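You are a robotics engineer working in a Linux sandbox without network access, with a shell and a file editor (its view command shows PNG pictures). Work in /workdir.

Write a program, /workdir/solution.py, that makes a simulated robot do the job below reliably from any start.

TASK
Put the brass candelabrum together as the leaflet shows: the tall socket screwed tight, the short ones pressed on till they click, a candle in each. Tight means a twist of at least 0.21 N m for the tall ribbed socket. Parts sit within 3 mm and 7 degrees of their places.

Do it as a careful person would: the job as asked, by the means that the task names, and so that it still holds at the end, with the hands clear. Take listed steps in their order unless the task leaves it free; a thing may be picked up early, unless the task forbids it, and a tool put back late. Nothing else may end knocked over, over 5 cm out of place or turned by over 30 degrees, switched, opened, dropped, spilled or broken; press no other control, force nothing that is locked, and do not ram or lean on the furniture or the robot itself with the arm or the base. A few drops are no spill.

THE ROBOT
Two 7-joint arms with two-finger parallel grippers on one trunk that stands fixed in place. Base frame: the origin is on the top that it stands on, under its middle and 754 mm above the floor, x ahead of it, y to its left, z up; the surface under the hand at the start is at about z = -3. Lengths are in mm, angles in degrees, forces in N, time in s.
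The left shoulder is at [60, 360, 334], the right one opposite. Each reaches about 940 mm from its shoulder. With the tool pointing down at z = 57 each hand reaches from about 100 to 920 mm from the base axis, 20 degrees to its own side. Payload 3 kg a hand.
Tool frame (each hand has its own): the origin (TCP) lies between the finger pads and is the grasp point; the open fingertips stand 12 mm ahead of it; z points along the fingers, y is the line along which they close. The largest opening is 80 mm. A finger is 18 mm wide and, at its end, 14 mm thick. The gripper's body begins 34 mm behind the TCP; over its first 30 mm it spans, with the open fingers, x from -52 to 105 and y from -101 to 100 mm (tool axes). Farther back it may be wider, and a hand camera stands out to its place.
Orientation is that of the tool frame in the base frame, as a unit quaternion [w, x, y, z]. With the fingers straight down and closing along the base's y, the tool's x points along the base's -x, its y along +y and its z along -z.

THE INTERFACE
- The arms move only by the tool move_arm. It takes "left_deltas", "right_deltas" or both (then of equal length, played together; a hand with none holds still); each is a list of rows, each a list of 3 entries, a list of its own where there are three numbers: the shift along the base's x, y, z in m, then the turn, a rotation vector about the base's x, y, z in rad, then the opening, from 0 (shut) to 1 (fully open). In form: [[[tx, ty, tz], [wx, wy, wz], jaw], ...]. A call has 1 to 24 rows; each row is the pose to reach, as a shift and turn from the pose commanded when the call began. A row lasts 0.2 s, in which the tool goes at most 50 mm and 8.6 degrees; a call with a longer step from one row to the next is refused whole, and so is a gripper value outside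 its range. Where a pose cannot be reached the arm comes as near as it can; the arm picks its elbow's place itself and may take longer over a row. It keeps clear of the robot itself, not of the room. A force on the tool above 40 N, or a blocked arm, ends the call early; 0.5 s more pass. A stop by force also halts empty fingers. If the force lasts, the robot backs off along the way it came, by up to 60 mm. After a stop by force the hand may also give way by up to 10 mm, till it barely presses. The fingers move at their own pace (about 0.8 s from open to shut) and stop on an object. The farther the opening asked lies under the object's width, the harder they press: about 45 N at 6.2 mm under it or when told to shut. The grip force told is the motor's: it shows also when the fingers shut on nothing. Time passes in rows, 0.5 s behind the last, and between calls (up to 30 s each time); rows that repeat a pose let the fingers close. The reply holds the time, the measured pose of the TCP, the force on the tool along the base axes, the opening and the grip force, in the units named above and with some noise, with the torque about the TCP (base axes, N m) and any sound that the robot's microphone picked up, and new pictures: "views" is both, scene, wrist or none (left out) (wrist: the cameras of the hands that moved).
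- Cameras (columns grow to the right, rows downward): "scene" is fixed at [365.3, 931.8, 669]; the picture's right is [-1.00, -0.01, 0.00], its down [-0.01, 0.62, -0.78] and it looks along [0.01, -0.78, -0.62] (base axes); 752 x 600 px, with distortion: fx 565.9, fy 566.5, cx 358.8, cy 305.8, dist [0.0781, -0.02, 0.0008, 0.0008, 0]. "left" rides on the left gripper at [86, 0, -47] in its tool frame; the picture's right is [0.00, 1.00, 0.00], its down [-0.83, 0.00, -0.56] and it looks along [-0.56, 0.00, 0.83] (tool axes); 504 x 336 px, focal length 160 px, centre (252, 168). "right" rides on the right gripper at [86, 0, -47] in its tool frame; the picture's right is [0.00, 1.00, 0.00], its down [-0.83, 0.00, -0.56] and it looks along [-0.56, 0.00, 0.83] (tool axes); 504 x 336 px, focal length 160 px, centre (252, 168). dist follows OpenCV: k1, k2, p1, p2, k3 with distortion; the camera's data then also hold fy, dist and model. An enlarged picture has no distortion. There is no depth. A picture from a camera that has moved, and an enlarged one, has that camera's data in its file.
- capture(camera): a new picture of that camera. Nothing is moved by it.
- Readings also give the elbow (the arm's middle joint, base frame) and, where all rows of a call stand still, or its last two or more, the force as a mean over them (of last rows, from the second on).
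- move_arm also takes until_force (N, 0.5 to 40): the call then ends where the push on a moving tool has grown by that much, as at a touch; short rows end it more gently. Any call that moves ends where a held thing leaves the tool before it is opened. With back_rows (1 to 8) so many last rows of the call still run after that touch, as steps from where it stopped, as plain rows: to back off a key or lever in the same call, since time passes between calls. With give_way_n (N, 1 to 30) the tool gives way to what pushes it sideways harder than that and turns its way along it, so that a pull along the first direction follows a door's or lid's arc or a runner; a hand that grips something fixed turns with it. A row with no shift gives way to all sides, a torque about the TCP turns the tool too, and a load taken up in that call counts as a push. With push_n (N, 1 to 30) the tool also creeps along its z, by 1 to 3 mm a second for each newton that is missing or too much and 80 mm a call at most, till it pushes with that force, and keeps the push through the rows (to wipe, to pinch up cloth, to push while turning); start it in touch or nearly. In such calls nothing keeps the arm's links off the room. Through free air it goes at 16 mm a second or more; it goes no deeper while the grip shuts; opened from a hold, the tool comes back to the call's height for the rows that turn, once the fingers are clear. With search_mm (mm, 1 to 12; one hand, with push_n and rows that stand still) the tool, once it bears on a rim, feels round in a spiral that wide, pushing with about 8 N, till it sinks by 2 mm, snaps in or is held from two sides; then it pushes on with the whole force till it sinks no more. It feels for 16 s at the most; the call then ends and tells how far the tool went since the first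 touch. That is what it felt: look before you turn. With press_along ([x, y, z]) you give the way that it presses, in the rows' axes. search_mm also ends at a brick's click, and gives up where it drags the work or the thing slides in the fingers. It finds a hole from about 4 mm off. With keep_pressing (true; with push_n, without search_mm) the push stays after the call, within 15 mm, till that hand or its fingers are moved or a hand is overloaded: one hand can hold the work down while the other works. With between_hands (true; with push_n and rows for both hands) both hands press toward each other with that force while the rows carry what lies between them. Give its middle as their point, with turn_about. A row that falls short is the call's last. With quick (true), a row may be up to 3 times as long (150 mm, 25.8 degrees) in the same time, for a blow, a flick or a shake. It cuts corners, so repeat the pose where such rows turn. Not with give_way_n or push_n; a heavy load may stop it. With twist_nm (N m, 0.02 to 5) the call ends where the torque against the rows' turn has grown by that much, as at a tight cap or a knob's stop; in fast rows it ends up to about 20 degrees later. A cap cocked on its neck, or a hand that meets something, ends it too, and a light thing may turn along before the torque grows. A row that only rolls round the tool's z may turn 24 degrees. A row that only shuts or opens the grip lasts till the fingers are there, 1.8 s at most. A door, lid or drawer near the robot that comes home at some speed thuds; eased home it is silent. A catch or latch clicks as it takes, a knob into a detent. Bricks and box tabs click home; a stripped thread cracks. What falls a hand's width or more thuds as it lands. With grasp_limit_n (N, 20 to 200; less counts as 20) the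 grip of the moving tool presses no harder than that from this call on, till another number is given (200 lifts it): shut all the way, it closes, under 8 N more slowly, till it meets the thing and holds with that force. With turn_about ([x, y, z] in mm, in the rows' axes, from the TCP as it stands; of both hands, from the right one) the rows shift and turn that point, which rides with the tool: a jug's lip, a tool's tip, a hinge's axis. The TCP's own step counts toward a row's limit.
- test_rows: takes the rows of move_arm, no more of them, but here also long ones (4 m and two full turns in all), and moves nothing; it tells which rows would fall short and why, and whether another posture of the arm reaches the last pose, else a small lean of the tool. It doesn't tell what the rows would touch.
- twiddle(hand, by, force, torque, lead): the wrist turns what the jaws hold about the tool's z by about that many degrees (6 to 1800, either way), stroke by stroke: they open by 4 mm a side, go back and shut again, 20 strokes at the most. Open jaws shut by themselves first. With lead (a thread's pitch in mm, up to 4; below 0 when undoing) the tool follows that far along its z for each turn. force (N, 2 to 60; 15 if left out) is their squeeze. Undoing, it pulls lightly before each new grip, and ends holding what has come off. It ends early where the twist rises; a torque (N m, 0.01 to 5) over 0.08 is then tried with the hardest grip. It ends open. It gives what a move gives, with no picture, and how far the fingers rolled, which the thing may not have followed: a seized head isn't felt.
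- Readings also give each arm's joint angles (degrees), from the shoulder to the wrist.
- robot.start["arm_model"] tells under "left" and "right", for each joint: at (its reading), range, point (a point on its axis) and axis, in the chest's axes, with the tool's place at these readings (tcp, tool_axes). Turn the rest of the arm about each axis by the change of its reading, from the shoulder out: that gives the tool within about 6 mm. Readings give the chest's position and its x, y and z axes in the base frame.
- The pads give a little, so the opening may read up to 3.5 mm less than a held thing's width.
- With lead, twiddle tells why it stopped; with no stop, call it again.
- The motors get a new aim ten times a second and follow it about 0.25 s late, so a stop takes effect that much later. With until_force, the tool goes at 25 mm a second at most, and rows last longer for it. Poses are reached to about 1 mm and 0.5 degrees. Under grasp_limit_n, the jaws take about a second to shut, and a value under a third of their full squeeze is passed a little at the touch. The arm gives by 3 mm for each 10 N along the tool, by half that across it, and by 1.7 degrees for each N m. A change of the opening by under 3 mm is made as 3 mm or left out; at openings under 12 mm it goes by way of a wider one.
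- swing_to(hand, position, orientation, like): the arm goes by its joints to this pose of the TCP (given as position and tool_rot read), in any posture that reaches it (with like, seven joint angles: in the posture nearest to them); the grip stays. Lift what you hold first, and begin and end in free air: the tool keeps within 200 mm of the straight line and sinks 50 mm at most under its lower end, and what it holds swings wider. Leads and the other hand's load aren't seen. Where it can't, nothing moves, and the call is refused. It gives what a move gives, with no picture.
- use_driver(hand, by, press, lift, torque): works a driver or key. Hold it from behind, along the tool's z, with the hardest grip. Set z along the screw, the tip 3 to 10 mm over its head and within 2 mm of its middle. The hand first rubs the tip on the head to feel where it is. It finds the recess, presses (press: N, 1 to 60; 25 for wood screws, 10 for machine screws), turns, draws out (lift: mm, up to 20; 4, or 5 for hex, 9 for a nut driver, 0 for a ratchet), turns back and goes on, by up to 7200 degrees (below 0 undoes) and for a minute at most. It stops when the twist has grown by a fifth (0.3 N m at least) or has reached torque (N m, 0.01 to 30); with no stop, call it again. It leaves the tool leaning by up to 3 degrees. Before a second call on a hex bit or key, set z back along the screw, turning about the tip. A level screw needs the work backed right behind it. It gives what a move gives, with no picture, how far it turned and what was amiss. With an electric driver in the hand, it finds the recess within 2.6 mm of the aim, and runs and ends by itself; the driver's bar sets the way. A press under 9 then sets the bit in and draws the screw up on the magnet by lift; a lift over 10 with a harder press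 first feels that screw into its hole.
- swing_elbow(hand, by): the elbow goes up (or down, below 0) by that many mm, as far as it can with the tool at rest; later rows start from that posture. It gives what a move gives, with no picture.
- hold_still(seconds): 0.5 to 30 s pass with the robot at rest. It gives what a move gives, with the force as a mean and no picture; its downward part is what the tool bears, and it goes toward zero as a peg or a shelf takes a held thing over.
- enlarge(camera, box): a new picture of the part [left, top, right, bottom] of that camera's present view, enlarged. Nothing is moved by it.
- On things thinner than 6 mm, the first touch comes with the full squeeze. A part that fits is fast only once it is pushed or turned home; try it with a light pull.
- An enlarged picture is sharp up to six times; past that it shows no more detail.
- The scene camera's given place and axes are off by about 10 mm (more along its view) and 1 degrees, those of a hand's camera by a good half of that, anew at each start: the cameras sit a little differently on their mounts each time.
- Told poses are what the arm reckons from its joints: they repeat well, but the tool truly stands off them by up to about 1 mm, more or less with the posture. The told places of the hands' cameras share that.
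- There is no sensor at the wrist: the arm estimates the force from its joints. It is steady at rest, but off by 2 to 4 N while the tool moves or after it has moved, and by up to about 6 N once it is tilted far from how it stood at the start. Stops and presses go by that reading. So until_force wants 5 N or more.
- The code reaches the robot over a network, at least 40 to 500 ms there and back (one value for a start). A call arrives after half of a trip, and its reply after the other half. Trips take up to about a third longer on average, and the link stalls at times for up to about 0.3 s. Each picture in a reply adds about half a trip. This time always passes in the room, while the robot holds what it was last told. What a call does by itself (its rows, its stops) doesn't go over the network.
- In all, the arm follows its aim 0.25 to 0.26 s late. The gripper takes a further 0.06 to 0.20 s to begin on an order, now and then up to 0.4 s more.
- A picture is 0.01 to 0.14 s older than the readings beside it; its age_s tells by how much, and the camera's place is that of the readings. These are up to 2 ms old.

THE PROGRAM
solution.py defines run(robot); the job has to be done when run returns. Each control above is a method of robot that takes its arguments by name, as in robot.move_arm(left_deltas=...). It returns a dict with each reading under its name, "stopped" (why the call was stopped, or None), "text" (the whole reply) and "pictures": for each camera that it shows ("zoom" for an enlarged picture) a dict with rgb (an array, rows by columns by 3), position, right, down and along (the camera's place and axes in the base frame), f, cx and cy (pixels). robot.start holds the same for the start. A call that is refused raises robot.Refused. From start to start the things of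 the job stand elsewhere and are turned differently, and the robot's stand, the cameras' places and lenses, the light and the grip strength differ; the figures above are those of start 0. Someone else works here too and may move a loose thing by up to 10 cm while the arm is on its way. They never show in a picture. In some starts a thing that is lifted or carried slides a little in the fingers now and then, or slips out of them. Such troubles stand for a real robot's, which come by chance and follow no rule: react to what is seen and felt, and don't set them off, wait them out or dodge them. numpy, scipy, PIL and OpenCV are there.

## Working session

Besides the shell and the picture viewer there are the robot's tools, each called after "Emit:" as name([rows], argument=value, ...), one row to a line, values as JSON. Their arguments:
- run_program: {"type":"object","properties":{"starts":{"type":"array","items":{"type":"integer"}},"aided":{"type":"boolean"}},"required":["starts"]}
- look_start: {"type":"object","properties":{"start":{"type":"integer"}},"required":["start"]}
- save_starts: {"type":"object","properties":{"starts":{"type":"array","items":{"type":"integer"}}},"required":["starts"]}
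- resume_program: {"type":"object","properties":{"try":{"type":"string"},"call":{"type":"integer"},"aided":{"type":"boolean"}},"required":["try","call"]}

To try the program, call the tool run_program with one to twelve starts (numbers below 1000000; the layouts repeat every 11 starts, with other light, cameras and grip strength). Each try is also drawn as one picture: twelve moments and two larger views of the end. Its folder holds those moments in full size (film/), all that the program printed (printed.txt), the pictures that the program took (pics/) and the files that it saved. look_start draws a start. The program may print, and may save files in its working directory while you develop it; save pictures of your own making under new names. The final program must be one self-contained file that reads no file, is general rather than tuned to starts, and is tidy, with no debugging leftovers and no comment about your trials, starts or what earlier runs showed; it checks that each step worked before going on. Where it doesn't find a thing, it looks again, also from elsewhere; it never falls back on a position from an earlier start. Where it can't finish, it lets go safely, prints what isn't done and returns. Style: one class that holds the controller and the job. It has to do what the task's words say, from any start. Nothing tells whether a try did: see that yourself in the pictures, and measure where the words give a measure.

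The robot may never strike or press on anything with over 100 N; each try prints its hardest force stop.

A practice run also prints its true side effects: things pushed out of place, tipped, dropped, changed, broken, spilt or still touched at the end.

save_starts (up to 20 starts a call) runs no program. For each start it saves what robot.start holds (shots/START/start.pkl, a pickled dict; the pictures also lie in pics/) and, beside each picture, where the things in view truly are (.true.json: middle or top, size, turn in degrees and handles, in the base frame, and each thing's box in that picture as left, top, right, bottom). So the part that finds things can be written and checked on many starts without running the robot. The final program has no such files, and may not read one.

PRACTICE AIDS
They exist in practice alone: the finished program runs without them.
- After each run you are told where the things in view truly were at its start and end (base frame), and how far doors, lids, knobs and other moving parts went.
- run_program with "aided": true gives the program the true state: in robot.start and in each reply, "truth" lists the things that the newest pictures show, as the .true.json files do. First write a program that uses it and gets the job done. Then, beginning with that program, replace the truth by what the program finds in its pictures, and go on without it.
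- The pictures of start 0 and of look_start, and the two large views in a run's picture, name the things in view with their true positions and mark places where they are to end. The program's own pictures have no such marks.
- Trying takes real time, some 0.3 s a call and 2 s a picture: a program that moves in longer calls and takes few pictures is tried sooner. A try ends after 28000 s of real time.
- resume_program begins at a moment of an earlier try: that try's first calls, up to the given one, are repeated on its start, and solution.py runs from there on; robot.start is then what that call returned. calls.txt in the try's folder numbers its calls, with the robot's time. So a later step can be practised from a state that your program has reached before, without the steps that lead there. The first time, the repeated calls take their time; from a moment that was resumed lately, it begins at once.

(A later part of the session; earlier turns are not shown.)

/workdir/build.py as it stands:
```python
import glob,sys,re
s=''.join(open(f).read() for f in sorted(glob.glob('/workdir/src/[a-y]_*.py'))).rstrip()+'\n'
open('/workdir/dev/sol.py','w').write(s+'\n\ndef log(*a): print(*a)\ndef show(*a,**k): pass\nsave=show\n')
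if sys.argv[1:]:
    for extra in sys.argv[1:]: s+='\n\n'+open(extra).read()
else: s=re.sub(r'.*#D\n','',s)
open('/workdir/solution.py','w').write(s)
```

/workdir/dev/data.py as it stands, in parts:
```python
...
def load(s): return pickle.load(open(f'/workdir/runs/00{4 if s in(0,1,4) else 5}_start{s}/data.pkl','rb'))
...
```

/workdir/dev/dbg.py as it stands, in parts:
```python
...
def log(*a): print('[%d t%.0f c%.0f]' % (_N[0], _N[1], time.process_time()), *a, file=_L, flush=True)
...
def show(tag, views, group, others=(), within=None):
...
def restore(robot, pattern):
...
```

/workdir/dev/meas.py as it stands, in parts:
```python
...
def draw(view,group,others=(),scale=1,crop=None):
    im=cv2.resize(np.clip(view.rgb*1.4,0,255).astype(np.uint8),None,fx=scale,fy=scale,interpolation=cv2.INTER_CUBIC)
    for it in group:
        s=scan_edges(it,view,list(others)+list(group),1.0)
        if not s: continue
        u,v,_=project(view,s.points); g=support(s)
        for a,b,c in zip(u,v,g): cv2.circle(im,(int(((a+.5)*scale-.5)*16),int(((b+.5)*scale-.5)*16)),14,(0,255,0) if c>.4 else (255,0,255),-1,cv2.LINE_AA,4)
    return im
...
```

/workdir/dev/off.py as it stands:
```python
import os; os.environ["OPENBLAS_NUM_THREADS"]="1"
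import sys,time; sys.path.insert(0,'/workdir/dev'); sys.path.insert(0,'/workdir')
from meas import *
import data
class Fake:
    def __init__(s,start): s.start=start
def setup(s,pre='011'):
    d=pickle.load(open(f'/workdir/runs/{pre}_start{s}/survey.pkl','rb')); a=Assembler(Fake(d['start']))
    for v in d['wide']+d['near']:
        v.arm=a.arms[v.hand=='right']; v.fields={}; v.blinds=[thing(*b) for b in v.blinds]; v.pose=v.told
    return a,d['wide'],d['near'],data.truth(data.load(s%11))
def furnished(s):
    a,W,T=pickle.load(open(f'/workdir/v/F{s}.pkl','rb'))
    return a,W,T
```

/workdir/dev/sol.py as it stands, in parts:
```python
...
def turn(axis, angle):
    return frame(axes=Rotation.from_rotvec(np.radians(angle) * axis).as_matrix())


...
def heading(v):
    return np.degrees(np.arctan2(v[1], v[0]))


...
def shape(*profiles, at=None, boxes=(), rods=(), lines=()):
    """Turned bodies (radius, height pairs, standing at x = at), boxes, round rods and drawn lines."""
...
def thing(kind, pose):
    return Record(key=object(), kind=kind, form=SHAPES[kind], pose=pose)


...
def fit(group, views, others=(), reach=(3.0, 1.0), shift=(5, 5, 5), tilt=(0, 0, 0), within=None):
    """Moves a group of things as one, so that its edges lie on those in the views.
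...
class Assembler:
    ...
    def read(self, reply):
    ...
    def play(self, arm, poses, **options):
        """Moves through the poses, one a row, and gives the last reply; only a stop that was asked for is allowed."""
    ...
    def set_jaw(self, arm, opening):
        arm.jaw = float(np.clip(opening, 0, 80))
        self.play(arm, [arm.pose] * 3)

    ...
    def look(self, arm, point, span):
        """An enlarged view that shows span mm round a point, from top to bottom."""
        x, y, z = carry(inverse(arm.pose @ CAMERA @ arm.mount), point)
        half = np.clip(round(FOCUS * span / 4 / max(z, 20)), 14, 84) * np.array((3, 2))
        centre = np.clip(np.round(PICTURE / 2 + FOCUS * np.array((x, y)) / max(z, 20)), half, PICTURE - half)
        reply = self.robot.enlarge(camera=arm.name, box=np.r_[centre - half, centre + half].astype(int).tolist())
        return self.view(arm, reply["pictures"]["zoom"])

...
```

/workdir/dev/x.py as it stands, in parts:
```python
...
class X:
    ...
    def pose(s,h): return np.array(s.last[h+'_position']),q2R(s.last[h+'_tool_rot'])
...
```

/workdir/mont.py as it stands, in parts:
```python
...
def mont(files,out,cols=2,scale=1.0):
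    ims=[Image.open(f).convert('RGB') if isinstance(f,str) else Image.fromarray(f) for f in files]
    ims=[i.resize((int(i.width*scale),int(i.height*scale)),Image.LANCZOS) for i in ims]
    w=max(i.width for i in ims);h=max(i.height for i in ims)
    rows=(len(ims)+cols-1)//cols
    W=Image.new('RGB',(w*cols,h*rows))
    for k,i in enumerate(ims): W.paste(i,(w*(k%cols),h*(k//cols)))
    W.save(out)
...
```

```bash
cd /workdir && grep -v "identify\|  \. " runs/012_start2/log.txt | cut -c1-200; echo; tail -8 runs/012_start8/log.txt | cut -c1-260; echo; grep -v "identify\|  \. " runs/012_start5/log.txt | tail -9;  tail -7 runs/012_start5/log.txt | cut -c1-260; ls runs/012_start5/dbg | grep jpg
```

```text
[0 t0 c0] {'OPENBLAS_NUM_THREADS': '1', 'OMP_NUM_THREADS': '1'}
[61 t48 c1] coarse mount [ 1.44 -2.47  3.44]
[61 t48 c1] coarse mount [-4.24  0.82  2.3 ]
[61 t48 c3] coarse [(0.6361627534682671, array([340.53, 373.6 ,  -5.9 ]), -4.87375065196855), (0.740700256121762, array([ 291.94, -193.94,   -5.46]), -4.898677616238659), (0.4713220527071188, array([2
[71 t88 c44] square [(-22.6, 0.81), (-22.4, 0.81), (-22.1, 0.81), (-22.1, 0.81), (-21.9, 0.81), (-8.6, 0.55), (15.5, 0.48), (33.3, 0.52), (51.2, 0.58)]
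[71 t88 c44] ===== column
[71 t88 c47] plan column left 6.4 [320.43 476.69  76.88] z [-0.37 -0.21 -0.91] x [-0.79 -0.45  0.42] lean 25 to [234.19  92.74  80.47] [ 0. -0.  1.]
[77 t98 c47] refit 0.77 [-0.13 -0.35  0.3 ] [-0. -0.  1.]
[81 t104 c47] bring 11.0 [234.44  91.88 136.72] [-0.34  0.25 -0.91] [-0.72  0.55  0.42]
[87 t110 c47] grip [0.9  0.86 0.86] [ 0.23  0.39 -0.11 -0.35  0.26 -0.16]
[87 t110 c47] aim 0.81 [-0.46 -0.3  -0.29]
[89 t112 c47] off [ -0.73  -0.51 108.56  -0.19   0.25   0.12]
[92 t125 c47] end [-0.13 -0.01 -0.84 -0.06  0.08 -0.15]
[94 t129 c47] ===== arm
[94 t129 c47] plan arm right 6.0 [383.39 369.98  20.83] z [-0. -0. -1.] x [-0.08 -1.    0.  ] lean 0 to [234.19  92.74 130.47] [ 0. -0.  1.]
[102 t146 c48] refit 0.66 [-0.22  0.44 -0.91] [0. 0. 1.]
[106 t153 c48] bring 8.9 [234.42  92.38 145.76] [ 0.01  0.   -1.  ] [ 0.93 -0.37  0.  ]
[112 t158 c48] grip [0.66 0.62 0.61] [ 0.17  0.08 -0.81  0.08  0.13 -0.17]
[112 t158 c48] aim 0.75 [-0.03 -0.34 -0.59]
[114 t161 c48] off [ 0.11  0.39 42.84  0.06 -0.27  0.15]
[115 t166 c48] end [ 0.11 -0.01 -0.56  0.15  0.18 -0.07]
[117 t170 c48] ===== arm
[117 t170 c49] plan arm right 6.9 [444.95 363.91  20.61] z [ 0.02  0.26 -0.97] x [-0.08 -0.96 -0.26] lean 15 to [234.19  92.74 131.47] [ 0. -0.  1.]
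[122 t175 c49] refit 0.66 [-0.47  0.66 -0.58] [ 0. -0.  1.]
[126 t182 c49] bring 5.7 [234.05  92.11 141.94] [ 0.09  0.24 -0.97] [-0.36 -0.9  -0.26]
[132 t189 c49] grip [0.71 0.68 0.53] [-0.46  0.18  0.52 -0.2   0.25  0.16]
[132 t189 c49] aim 0.82 [-0.98 -0.22 -0.37]
[134 t192 c49] off [-0.05 -0.19 47.56  0.46 -0.09 -0.06]
[136 t198 c49] end [ 0.85  0.51 -1.04 -0.03 -0.    0.02]
[138 t201 c49] ===== ball
[138 t201 c55] plan ball left 24.5 [226.69 554.05  16.11] z [-0.03 -0.26 -0.97] x [-0.09 -0.96  0.26] lean 75 to [434.01 406.38  23.29] [ 1. -0.  0.]
[146 t220 c56] refit 0.84 [-0.52  0.07  0.08] [0.07 1.   0.  ]
[150 t227 c56] bring 2.1 [449.72 405.53  26.  ] [-0.26  0.   -0.97] [-0.97  0.    0.26]
[156 t232 c56] grip [0.81 0.77 0.77] [-0.57  0.    0.5   0.06  0.26 -0.21]
[158 t236 c56] down [ 0.52  0.19 -0.91  0.    0.13 -0.14]
[160 t239 c56] plan ball left 9.1 [451.46 406.38  25.01] z [-0.82  0.   -0.57] x [-0.57  0.    0.82] lean 35 to [234.19  92.74 132.47] [ 0. -0.  1.]
[165 t243 c57] refit 0.80 [ 0.13 -0.21 -0.31] [ 1.   -0.01 -0.  ]
[169 t249 c57] bring 3.5 [234.34  90.49 144.83] [-0.22  0.53 -0.82] [ 0.32 -0.75 -0.57]
[176 t259 c57] grip [0.86 0.82 0.67] [-0.34 -0.09 -0.44 -0.05  0.29  0.03]
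[176 t259 c57] aim 0.79 [ 0.03 -0.09  0.04]
[178 t262 c57] off [ 0.3  -0.24 46.1  -0.05  0.15  0.16]
[179 t267 c57] end [ 0.   -0.14  0.2   0.06 -0.36 -0.34]
[181 t270 c57] ===== pan
[181 t270 c59] plan pan right 5.6 [311.45 326.01  20.09] z [-0. -0. -1.] x [ 0.5  -0.87  0.  ] lean 0 to [234.19  92.74 157.47] [ 0. -0.  1.]
[190 t293 c60] refit 0.69 [-0.4  -0.11 -0.63] [-0.  0.  1.]
[194 t298 c60] bring 1.4 [234.39  93.15 171.61] [-0. -0. -1.] [ 0.62 -0.78  0.  ]
[200 t303 c60] grip [0.87 0.83 0.83] [-0.54  0.53  0.76 -0.15 -0.26 -0.  ]
[200 t303 c60] aim 0.78 [-0.62 -0.66 -0.76]
[202 t305 c60] off [-0.25 -0.41 16.57  0.29 -0.01 -0.04]
[203 t308 c60] end [-0.25 -0.11 -0.43 -0.17 -0.17 -0.04]
[205 t310 c60] ===== tall socket
[205 t310 c64] plan tall socket right 15.5 [ 318.14 -114.52   23.82] z [ 0.7   0.08 -0.71] x [0.7  0.08 0.71] lean 45 to [438.22 280.84   4.68] [0. 0. 1.]
[210 t319 c64] refit 0.67 [ 0.88 -1.08 -1.05] [-1.  -0.1 -0. ]
[214 t325 c64] bring 3.3 [439.47 279.04  50.93] [-0.18  0.68 -0.71] [ 0.18 -0.69 -0.7 ]
[220 t332 c64] grip [0.93 0.89 0.89] [ 0.43  0.35 -0.23  0.01 -0.12 -0.01]
[222 t336 c64] down [ 0.11  0.3   0.43  0.26  0.15 -0.01]
[224 t339 c64] plan tall socket right 1.8 [438.22 280.84  51.68] z [-0.  0. -1.] x [ 0.5  -0.87 -0.  ] lean 0 to [234.19  92.74 160.47] [ 0. -0.  1.]
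[229 t344 c65] refit 0.79 [ 0.24 -0.81 -0.02] [0. 0. 1.]
[233 t350 c65] bring 1.0 [234.29  92.81 207.61] [-0. -0. -1.] [ 0.99 -0.12 -0.  ]
[239 t355 c65] grip [0.82 0.77 0.57] [ 0.    0.33 -0.18 -0.25 -0.04  0.  ]
[239 t355 c65] aim 0.85 [-0.62 -0.41 -0.79]
[241 t358 c65] off [ 0.05  0.37 14.16  0.49  0.42  0.29]
[242 t360 c65] end [ 0.95 -0.03  5.26  0.02  0.33  0.06]
[242 t360 c65] ===== stop

[87 t122 c46]   . move_ar l 2  [263.6, 108.4, 250.5] F [3.4, 0.5, -1.3] T [-0.1, 0.02, 0.3] o 31.4 32.1 [ 41 -18   7 148   7  74   7] 
[88 t123 c46]   . move_ar l 3  [263.1, 108.9, 245.8] F [3.1, 0.2, -1.0] T [-0.09, 0.1, 0.21] o 31.4 32.3 [ 41 -18   7 149   7  74   7] 
[88 t123 c46] off [ -0.29   0.28 111.75  -0.12  -0.32   0.02]
[89 t128 c46]   . move_ar l 24 {'until_force': 7} [262.8, 109.0, 198.8] F [2.6, -0.2, -0.4] T [-0.04, 0.01, 0.19] o 31.4 31.8 [ 41 -12   8 151   7  65   7] 
[90 t134 c46]   . move_ar l 24 {'until_force': 7} [264.0, 108.5, 150.7] F [2.7, 1.0, -1.9] T [-0.13, 0.17, 0.19] o 31.4 31.9 [ 41  -5   8 153   7  57   6] 
[91 t136 c46]   . move_ar l 9 {'until_force': 7} [263.7, 108.5, 136.7] F [2.5, -0.9, -1.7] T [0.1, 0.05, 0.19] o 31.4 32.2 [ 41  -3   8 153   7  55   6] {'stopped': "stopped in row 9 (left hand): the force on the tool changed by as much as was asked; the comma
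[91 t136 c46] end [ 0.31 -0.12  2.65  0.21  0.32 -0.03]
[91 t136 c46] ===== stop

[91 t145 c52] ===== arm
[91 t145 c53] plan arm right 5.0 [397.99 304.35  22.55] z [ 0.  0. -1.] x [-0.18 -0.98 -0.  ] lean 0 to [365.51  77.61 132.91] [-0.  0.  1.]
[99 t162 c53] refit 0.64 [-1.02  0.47 -0.71] [0. 0. 1.]
[103 t169 c53] bring 8.6 [365.67  77.02 148.27] [-0. -0. -1.] [-0.92  0.39  0.  ]
[109 t176 c54] grip [0.73 0.69 0.45] [ 0.58  0.31  0.19 -0.04  0.16 -0.05]
[109 t176 c54] aim 0.68 [-1.28  2.12  0.63]
[111 t179 c54] off [ 0.24 -0.   42.81  0.14  0.29  0.04]
[112 t181 c54] end [ 0.34  0.3  36.91  0.14  0.29  0.04]
[112 t181 c54] ===== stop
[109 t176 c54] aim 0.68 [-1.28  2.12  0.63]
[110 t178 c54]   . move_ar r 2  [365.0, 79.3, 194.6] F [-0.1, -0.5, -1.3] T [0.27, 0.01, 0.0] o 31.9 26.1 [ 47   9   8 129  -3  42  80] 
[111 t179 c54]   . move_ar r 2  [365.2, 79.1, 191.9] F [-0.5, -1.3, -1.4] T [0.29, -0.13, 0.07] o 31.9 26.3 [ 47   9   8 129  -2  42  79] 
[111 t179 c54] off [ 0.24 -0.   42.81  0.14  0.29  0.04]
[112 t181 c54]   . move_ar r 22 {'until_force': 7} [365.3, 79.4, 186.0] F [0.6, -1.0, -2.5] T [0.08, -0.03, 0.17] o 31.9 25.1 [ 47  10   8 130  -2  41  79] {'stopped': "stopped in row 5 (right hand): the force on the tool changed by as much as was asked; the c
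[112 t181 c54] end [ 0.34  0.3  36.91  0.14  0.29  0.04]
[112 t181 c54] ===== stop
0060_001_furniture.jpg
0069_002_square.jpg
0074_003_take_column.jpg
0084_004_grip_column.jpg
0084_005_aim_column.jpg
0099_006_take_arm.jpg
0109_007_grip_arm.jpg
0109_008_aim_arm.jpg
```

```bash
cd /workdir && cat > dev/dv.py <<'E'
import sys,glob; sys.path.insert(0,'/workdir'); import mont, numpy as np
from PIL import Image
ims=[]
for p in sys.argv[1:]:
    r,n=p.split(':')
    for f in sorted(glob.glob(f'/workdir/runs/{r}/dbg/*{n}*.jpg')):
        im=np.array(Image.open(f)); w=504 if len(im)<400 else 1512; print(f[14:])
        ims+=[np.array(Image.fromarray(im[:,i:i+w]).resize((504,336) if w==504 else (756,336))) for i in range(0,im.shape[1],w)]
mont.mont(ims,'/workdir/v/a.png',3 if max(i.shape[1] for i in ims)==504 else 2, 1 if len(ims)<7 else .75)
E
python3 dev/dv.py 012_start5:aim 012_start5:grip; grep "aim\|square" runs/012_start5/log.txt;  grep "grip\|aim\|square\|plan\|bring" runs/012_start8/log.txt; grep -o "'stopped.*" runs/012_start8/log.txt
```

```text
012_start5/dbg/0084_005_aim_column.jpg
012_start5/dbg/0109_008_aim_arm.jpg
012_start5/dbg/0084_004_grip_column.jpg
012_start5/dbg/0109_007_grip_arm.jpg
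[69 t100 c50] square [(-23.4, 0.87), (-23.3, 0.87), (-23.2, 0.87), (-23.0, 0.87), (-22.9, 0.87), (-7.7, 0.61), (8.2, 0.54), (22.4, 0.51), (50.2, 0.56)]
[84 t124 c52] aim 0.79 [ 0.03 -0.31 -0.46]
[109 t176 c54] aim 0.68 [-1.28  2.12  0.63]
[70 t97 c43] square [(-45.3, 0.48), (-21.8, 0.71), (-21.7, 0.71), (-21.5, 0.71), (-21.3, 0.71), (-19.3, 0.7), (18.3, 0.42), (37.2, 0.48), (41.5, 0.49)]
[70 t97 c45] plan column left 6.8 [262.72 531.39  80.25] z [-0.3  -0.3  -0.91] x [-0.64 -0.64  0.42] lean 25 to [262.97 108.    82.88] [-0. -0.  1.]
[80 t113 c45] bring 10.8 [263.77 107.27 133.85] [-0.34  0.26 -0.91] [-0.73  0.54  0.42]
[86 t120 c46] grip [0.92 0.87 0.87] [ 0.39 -0.51 -0.64 -0.45  0.06 -0.21]
[86 t120 c46] aim 0.70 [-1.09  0.42  0.95]
'stopped': "stopped in row 9 (left hand): the force on the tool changed by as much as was asked; the commanded pose now lies on the row's line, as far along as the tool got", 'stopped in row 9 (left hand)': "the force on the tool changed by as much as was asked; the commanded pose now lies on the row's line, as far along as the tool got"}
```

View /workdir/v/a.png

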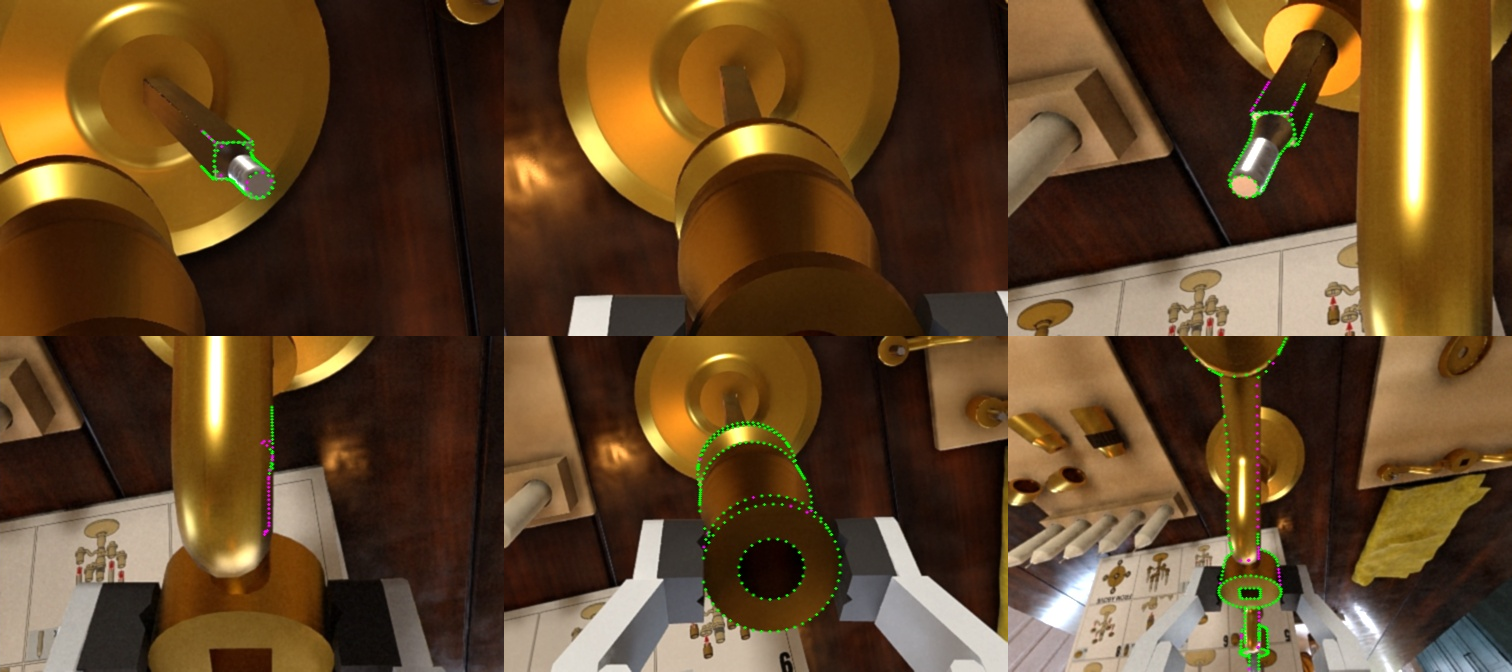

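```bash
cd /workdir && tail -2 runs/012_start2/calls.txt | cut -c1-200; cat > dev/t_x.py <<'E'
def run(robot):
    a = restore(robot, '012_start2/state/*'); arm = [x for x in a.arms if x.held][0]; R = a.robot
    for k in range(3):
        r = a.read(R.twiddle(hand=arm.name, by=1800, force=20, torque=0.3, lead=1.25)); log(r['text'][:200], '...', r['text'][-400:])
        if k == 0:
            v = a.look(arm, arm.pose[:3, 3] - 30 * Z, 100); show('tw', [v], [])
    a.set_jaw(arm, 0)
    for k in range(8):
        r = a.play(arm, [arm.pose @ turn(Z, 1)] * 4); log(heading(arm.pose[:3, 0]), arm.torque)
    a.set_jaw(arm, 40)
    a.play(arm, [arm.pose] * 4)
E
python3 build.py dev/dbg.py dev/t_x.py
cat > dev/ld.py <<'E'
from off import *
import glob
def ld(run,pat):
    for f in sorted(glob.glob(f'/workdir/runs/{run}/dbg/*{pat}*.pkl')):
        d=pickle.load(open(f,'rb'))
        for v in d['views']: v.rgb=cv2.imdecode(v.rgb,1); v.fields={}; v.blinds=[thing(*b) for b in v.blinds]
        yield f[14:-4],d['views'],[thing(*g) for g in d['group']],[thing(*g) for g in d['others']],d['within']
E
cat > dev/t7.py <<'E'
from ld import *
ims=[]
for f,V,G,O,w in ld('012*','square'):
    for v in V:
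        o=[]
        for dy in (-8,0,8):
          for ww in (w,(w[0]-30*Z,60)):
            t=thing('foot',G[0].pose@turn(Z,dy)); s=fit([t],[v],(),(2,1,.6,.6),(2,2,1),(0,0,6),ww); o.append('%.1f/%.2f'%(heading(t.pose[:3,0]),s))
        print(f,o,(t.pose-G[0].pose)[:3,3]); ims.append(draw(v,[t]))
mont.mont(ims[:3]+ims[6:],'/workdir/v/a.png',3)
E
python3 dev/t7.py
```

```text
241 357.5 s move_arm
242 359.5 s move_arm
012_start2/dbg/0071_002_square ['-23.8/0.92', '-23.3/0.90', '-23.6/0.92', '-23.0/0.90', '-23.4/0.92', '-22.8/0.91'] [ 0.25 -0.28 -0.47]
012_start2/dbg/0071_002_square ['-25.7/0.79', '-25.5/0.79', '-25.2/0.79', '-25.1/0.79', '-21.6/0.76', '-21.9/0.76'] [ 0.87  0.49 -1.55]
012_start2/dbg/0071_002_square ['-23.8/0.89', '-23.9/0.87', '-23.5/0.88', '-23.6/0.87', '-23.2/0.88', '-23.0/0.87'] [ 0.3   0.36 -0.7 ]
012_start5/dbg/0069_002_square ['-23.2/0.92', '-23.2/0.91', '-22.9/0.92', '-22.8/0.91', '-22.7/0.92', '-22.3/0.91'] [ 0.55 -0.21 -0.85]
012_start5/dbg/0069_002_square ['-23.8/0.81', '-24.4/0.79', '-23.4/0.81', '-22.2/0.79', '-22.9/0.81', '-21.5/0.80'] [ 1.18  0.55 -1.93]
012_start5/dbg/0069_002_square ['-23.6/0.88', '-23.4/0.88', '-23.3/0.88', '-23.4/0.86', '-23.0/0.88', '-22.9/0.86'] [ 0.16  0.42 -0.68]
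012_start8/dbg/0070_002_square ['-24.5/0.90', '-25.0/0.90', '-22.8/0.88', '-22.4/0.87', '-18.9/0.85', '-22.3/0.87'] [-1.33  0.65  1.68]
012_start8/dbg/0070_002_square ['-19.4/0.77', '-18.9/0.80', '-17.7/0.79', '-18.2/0.80', '-17.2/0.79', '-17.7/0.80'] [ 0.7   0.33 -0.46]
012_start8/dbg/0070_002_square ['-19.8/0.84', '-19.2/0.83', '-19.6/0.84', '-19.1/0.83', '-19.5/0.84', '-19.0/0.83'] [ 0.72  1.11 -0.03]
```

View /workdir/v/a.png

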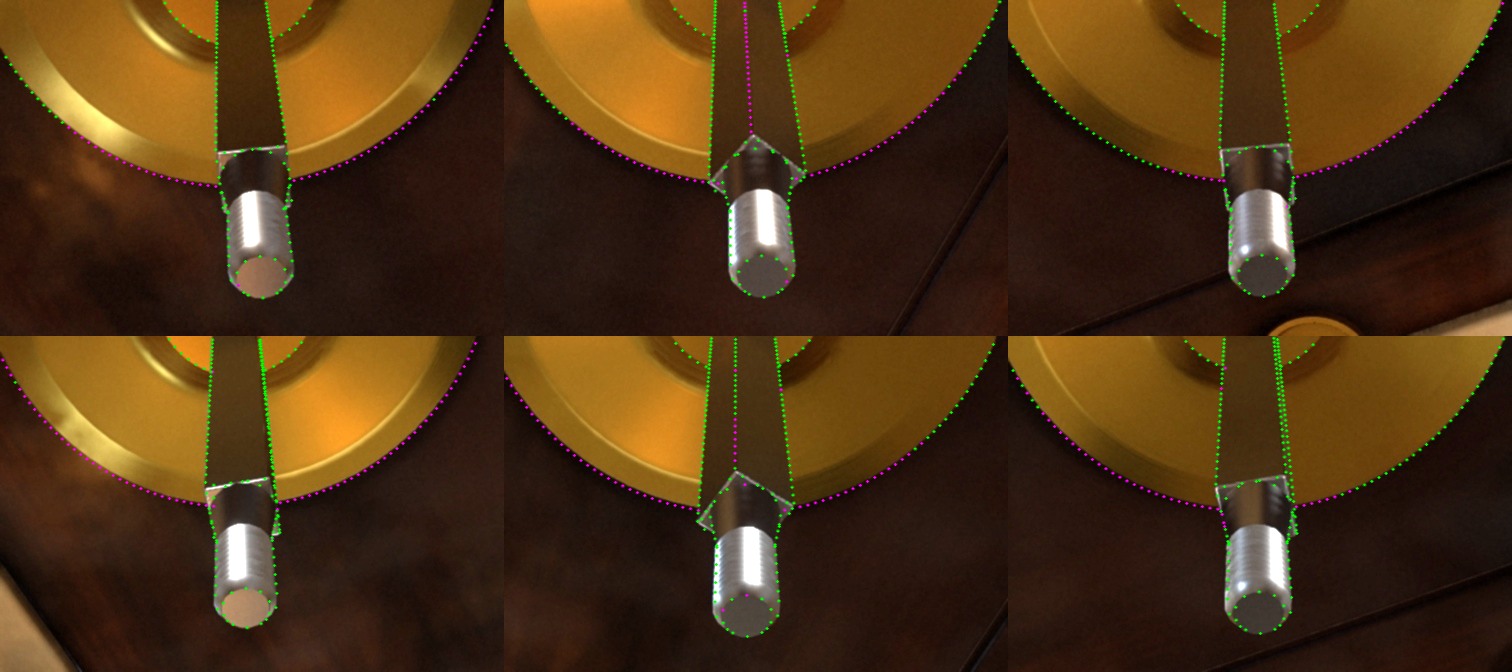

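Emit:
resume_program(try="012_start2", call=242)

```text
start 2: the program ran to its end; ended at 504 s after 15 calls; force stops 0; side effects: none; picture: runs/013_start2/film.png
truly, at the start (base frame, mm): candelabrum foot middle [234.0, 93.0, 83.0], turned 156.0 degrees; tall column middle [319.0, 476.0, 41.0], turned -95.0 degrees; brass ball middle [226.0, 554.0, 13.0], turned 176.0 degrees; curved arm middle [445.0, 365.0, 20.0], turned -95.0 degrees; curved arm middle [384.0, 370.0, 20.0], turned -95.0 degrees; drip pan middle [213.0, 322.0, 10.0], turned -122.0 degrees; short candle middle [401.0, -99.0, 56.0], turned -95.0 degrees; drip pan middle [312.0, 326.0, 10.0], turned -95.0 degrees; short candle middle [397.0, -151.0, 56.0], turned -95.0 degrees; drip pan middle [240.0, 463.0, 10.0], turned 169.0 degrees; short candle middle [392.0, -202.0, 56.0], turned -95.0 degrees; drip pan middle [286.0, 237.0, 8.0], turned -147.0 degrees; short candle middle [388.0, -254.0, 56.0], turned -95.0 degrees; drip pan middle [201.0, -150.0, 10.0], turned 73.0 degrees; short candle middle [383.0, -306.0, 56.0], turned -95.0 degrees; tall ribbed socket middle [337.0, -113.0, 22.0], turned -173.0 degrees
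truly, at the end (base frame, mm): candelabrum foot middle [234.0, 93.0, 83.0], turned 156.0 degrees; tall column middle [234.0, 92.0, 61.0], turned -162.0 degrees; brass ball middle [234.0, 92.0, 142.0], turned -86.0 degrees; curved arm middle [234.0, 93.0, 126.0], turned -117.0 degrees; curved arm middle [234.0, 93.0, 110.0], turned -22.0 degrees; drip pan middle [213.0, 322.0, 10.0], turned -122.0 degrees; short candle middle [401.0, -99.0, 56.0], turned -95.0 degrees; drip pan middle [234.0, 92.0, 162.0], turned -87.0 degrees; short candle middle [397.0, -151.0, 56.0], turned -95.0 degrees; drip pan middle [240.0, 463.0, 10.0], turned 169.0 degrees; short candle middle [392.0, -202.0, 56.0], turned -95.0 degrees; drip pan middle [286.0, 237.0, 8.0], turned -147.0 degrees; short candle middle [388.0, -254.0, 56.0], turned -95.0 degrees; drip pan middle [201.0, -150.0, 10.0], turned 73.0 degrees; short candle middle [383.0, -306.0, 56.0], turned -95.0 degrees; tall ribbed socket middle [234.0, 93.0, 188.0], turned -54.0 degrees
```

```bash
cd /workdir && grep "  \. " runs/013_start2/log.txt | cut -c1-520; grep -A3 "chest axes" runs/013_start2/log.txt | cut -c1-400 | head -8; python3 dev/dv.py 013_start2:tw
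```

```text
[243 t426 c1]   . twiddle r 0 {'by': 1800, 'force': 20, 'torque': 0.3, 'lead': 1.25} [233.9, 93.0, 206.6] F [0.7, -0.8, -1.4] T [-0.03, -0.1, 0.13] o 45.1 0.0 [ 38   0  31 139   0  41  97] {'fingers rolled': 1100.0, 'strokes': 7}
[245 t465 c1]   . twiddle r 0 {'by': 1800, 'force': 20, 'torque': 0.3, 'lead': 1.25} [234.6, 92.8, 205.3] F [-0.8, 0.3, -1.2] T [0.01, -0.12, 0.11] o 44.8 0.1 [ 37   0  32 139   0  41  44] {'stopped': 'the twist at the wrist rose to the torque asked for', 'fingers rolled': 312.0, 'strokes': 4}
[246 t488 c1]   . twiddle r 0 {'by': 1800, 'force': 20, 'torque': 0.3, 'lead': 1.25} [235.1, 92.7, 206.0] F [-0.2, -0.8, -0.3] T [0.03, -0.1, 0.14] o 46.5 0.0 [  36    0   33  139    0   41 -105] {'stopped': 'the twist at the wrist rose to the torque asked for', 'fingers rolled': 22.0, 'strokes': 2}
[247 t490 c1]   . move_ar r 3  [235.1, 92.7, 205.9] F [-0.2, -0.8, -0.3] T [0.04, -0.11, 0.15] o 29.4 43.2 [  36    0   33  139    0   41 -105] 
[248 t492 c1]   . move_ar r 4  [235.1, 92.7, 205.9] F [-0.1, -1.4, -0.1] T [0.02, -0.09, 0.63] o 29.4 43.3 [  36    0   33  139    0   41 -105] 
[249 t493 c1]   . move_ar r 4  [235.1, 92.7, 205.9] F [-0.3, -1.1, -0.3] T [0.01, -0.08, 0.64] o 29.4 42.6 [  36    0   33  139    0   41 -104] 
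[250 t494 c1]   . move_ar r 4  [235.1, 92.6, 205.9] F [0.5, -1.2, -0.2] T [-0.05, -0.03, 0.66] o 29.4 42.4 [  36    0   33  139    0   41 -103] 
[251 t496 c1]   . move_ar r 4  [235.1, 92.6, 205.9] F [0.8, -1.6, -0.3] T [-0.02, -0.06, 0.73] o 29.4 43.4 [  36    0   33  139    0   41 -102] 
[252 t497 c1]   . move_ar r 4  [235.1, 92.6, 205.9] F [1.1, -1.4, -0.2] T [-0.03, -0.02, 0.74] o 29.4 42.9 [  36    0   33  139    0   41 -101] 
[253 t498 c1]   . move_ar r 4  [235.1, 92.6, 205.9] F [0.7, -0.3, -0.6] T [-0.18, -0.03, 0.77] o 29.4 43.0 [  36    0   33  139    0   41 -100] 
[254 t500 c1]   . move_ar r 4  [235.1, 92.6, 205.9] F [0.6, -0.8, -0.4] T [-0.15, -0.03, 0.8] o 29.4 43.4 [ 36   0  33 139   0  41 -99] 
[255 t501 c1]   . move_ar r 4  [235.1, 92.6, 205.9] F [-0.2, -1.3, -0.1] T [-0.15, -0.15, 0.83] o 29.4 43.1 [ 36   0  33 139   0  41 -98] 
[256 t502 c1]   . move_ar r 3  [235.1, 92.6, 205.9] F [-0.3, -0.6, -0.5] T [-0.14, -0.11, 0.19] o 40.6 0.1 [ 36   0  33 139   0  41 -97] 
[257 t504 c1]   . move_ar r 4  [235.2, 92.6, 205.9] F [-0.3, -0.7, -0.4] T [-0.14, -0.1, 0.19] o 40.6 0.1 [ 36   0  33 139   0  41 -97] 
chest axes: [[1.0, 0.0, 0.0], [0.0, 1.0, 0.0], [0.0, 0.0, 1.0]]
fingers rolled: 1100.0
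strokes: 7
[245 t465 c1]   . twiddle r 0 {'by': 1800, 'force': 20, 'torque': 0.3, 'lead': 1.25} [234.6, 92.8, 205.3] F [-0.8, 0.3, -1.2] T [0.01, -0.12, 0.11] o 44.8 0.1 [ 37   0  32 139   0  41  44] {'stopped': 'the twist at the wrist rose to the torque asked for', 'fingers rolled': 312.0, 'strokes': 4}
--
chest axes: [[1.0, 0.0, 0.0], [0.0, 1.0, 0.0], [0.0, 0.0, 1.0]]
fingers rolled: 312.0
strokes: 4
013_start2/dbg/0244_001_tw.jpg
```

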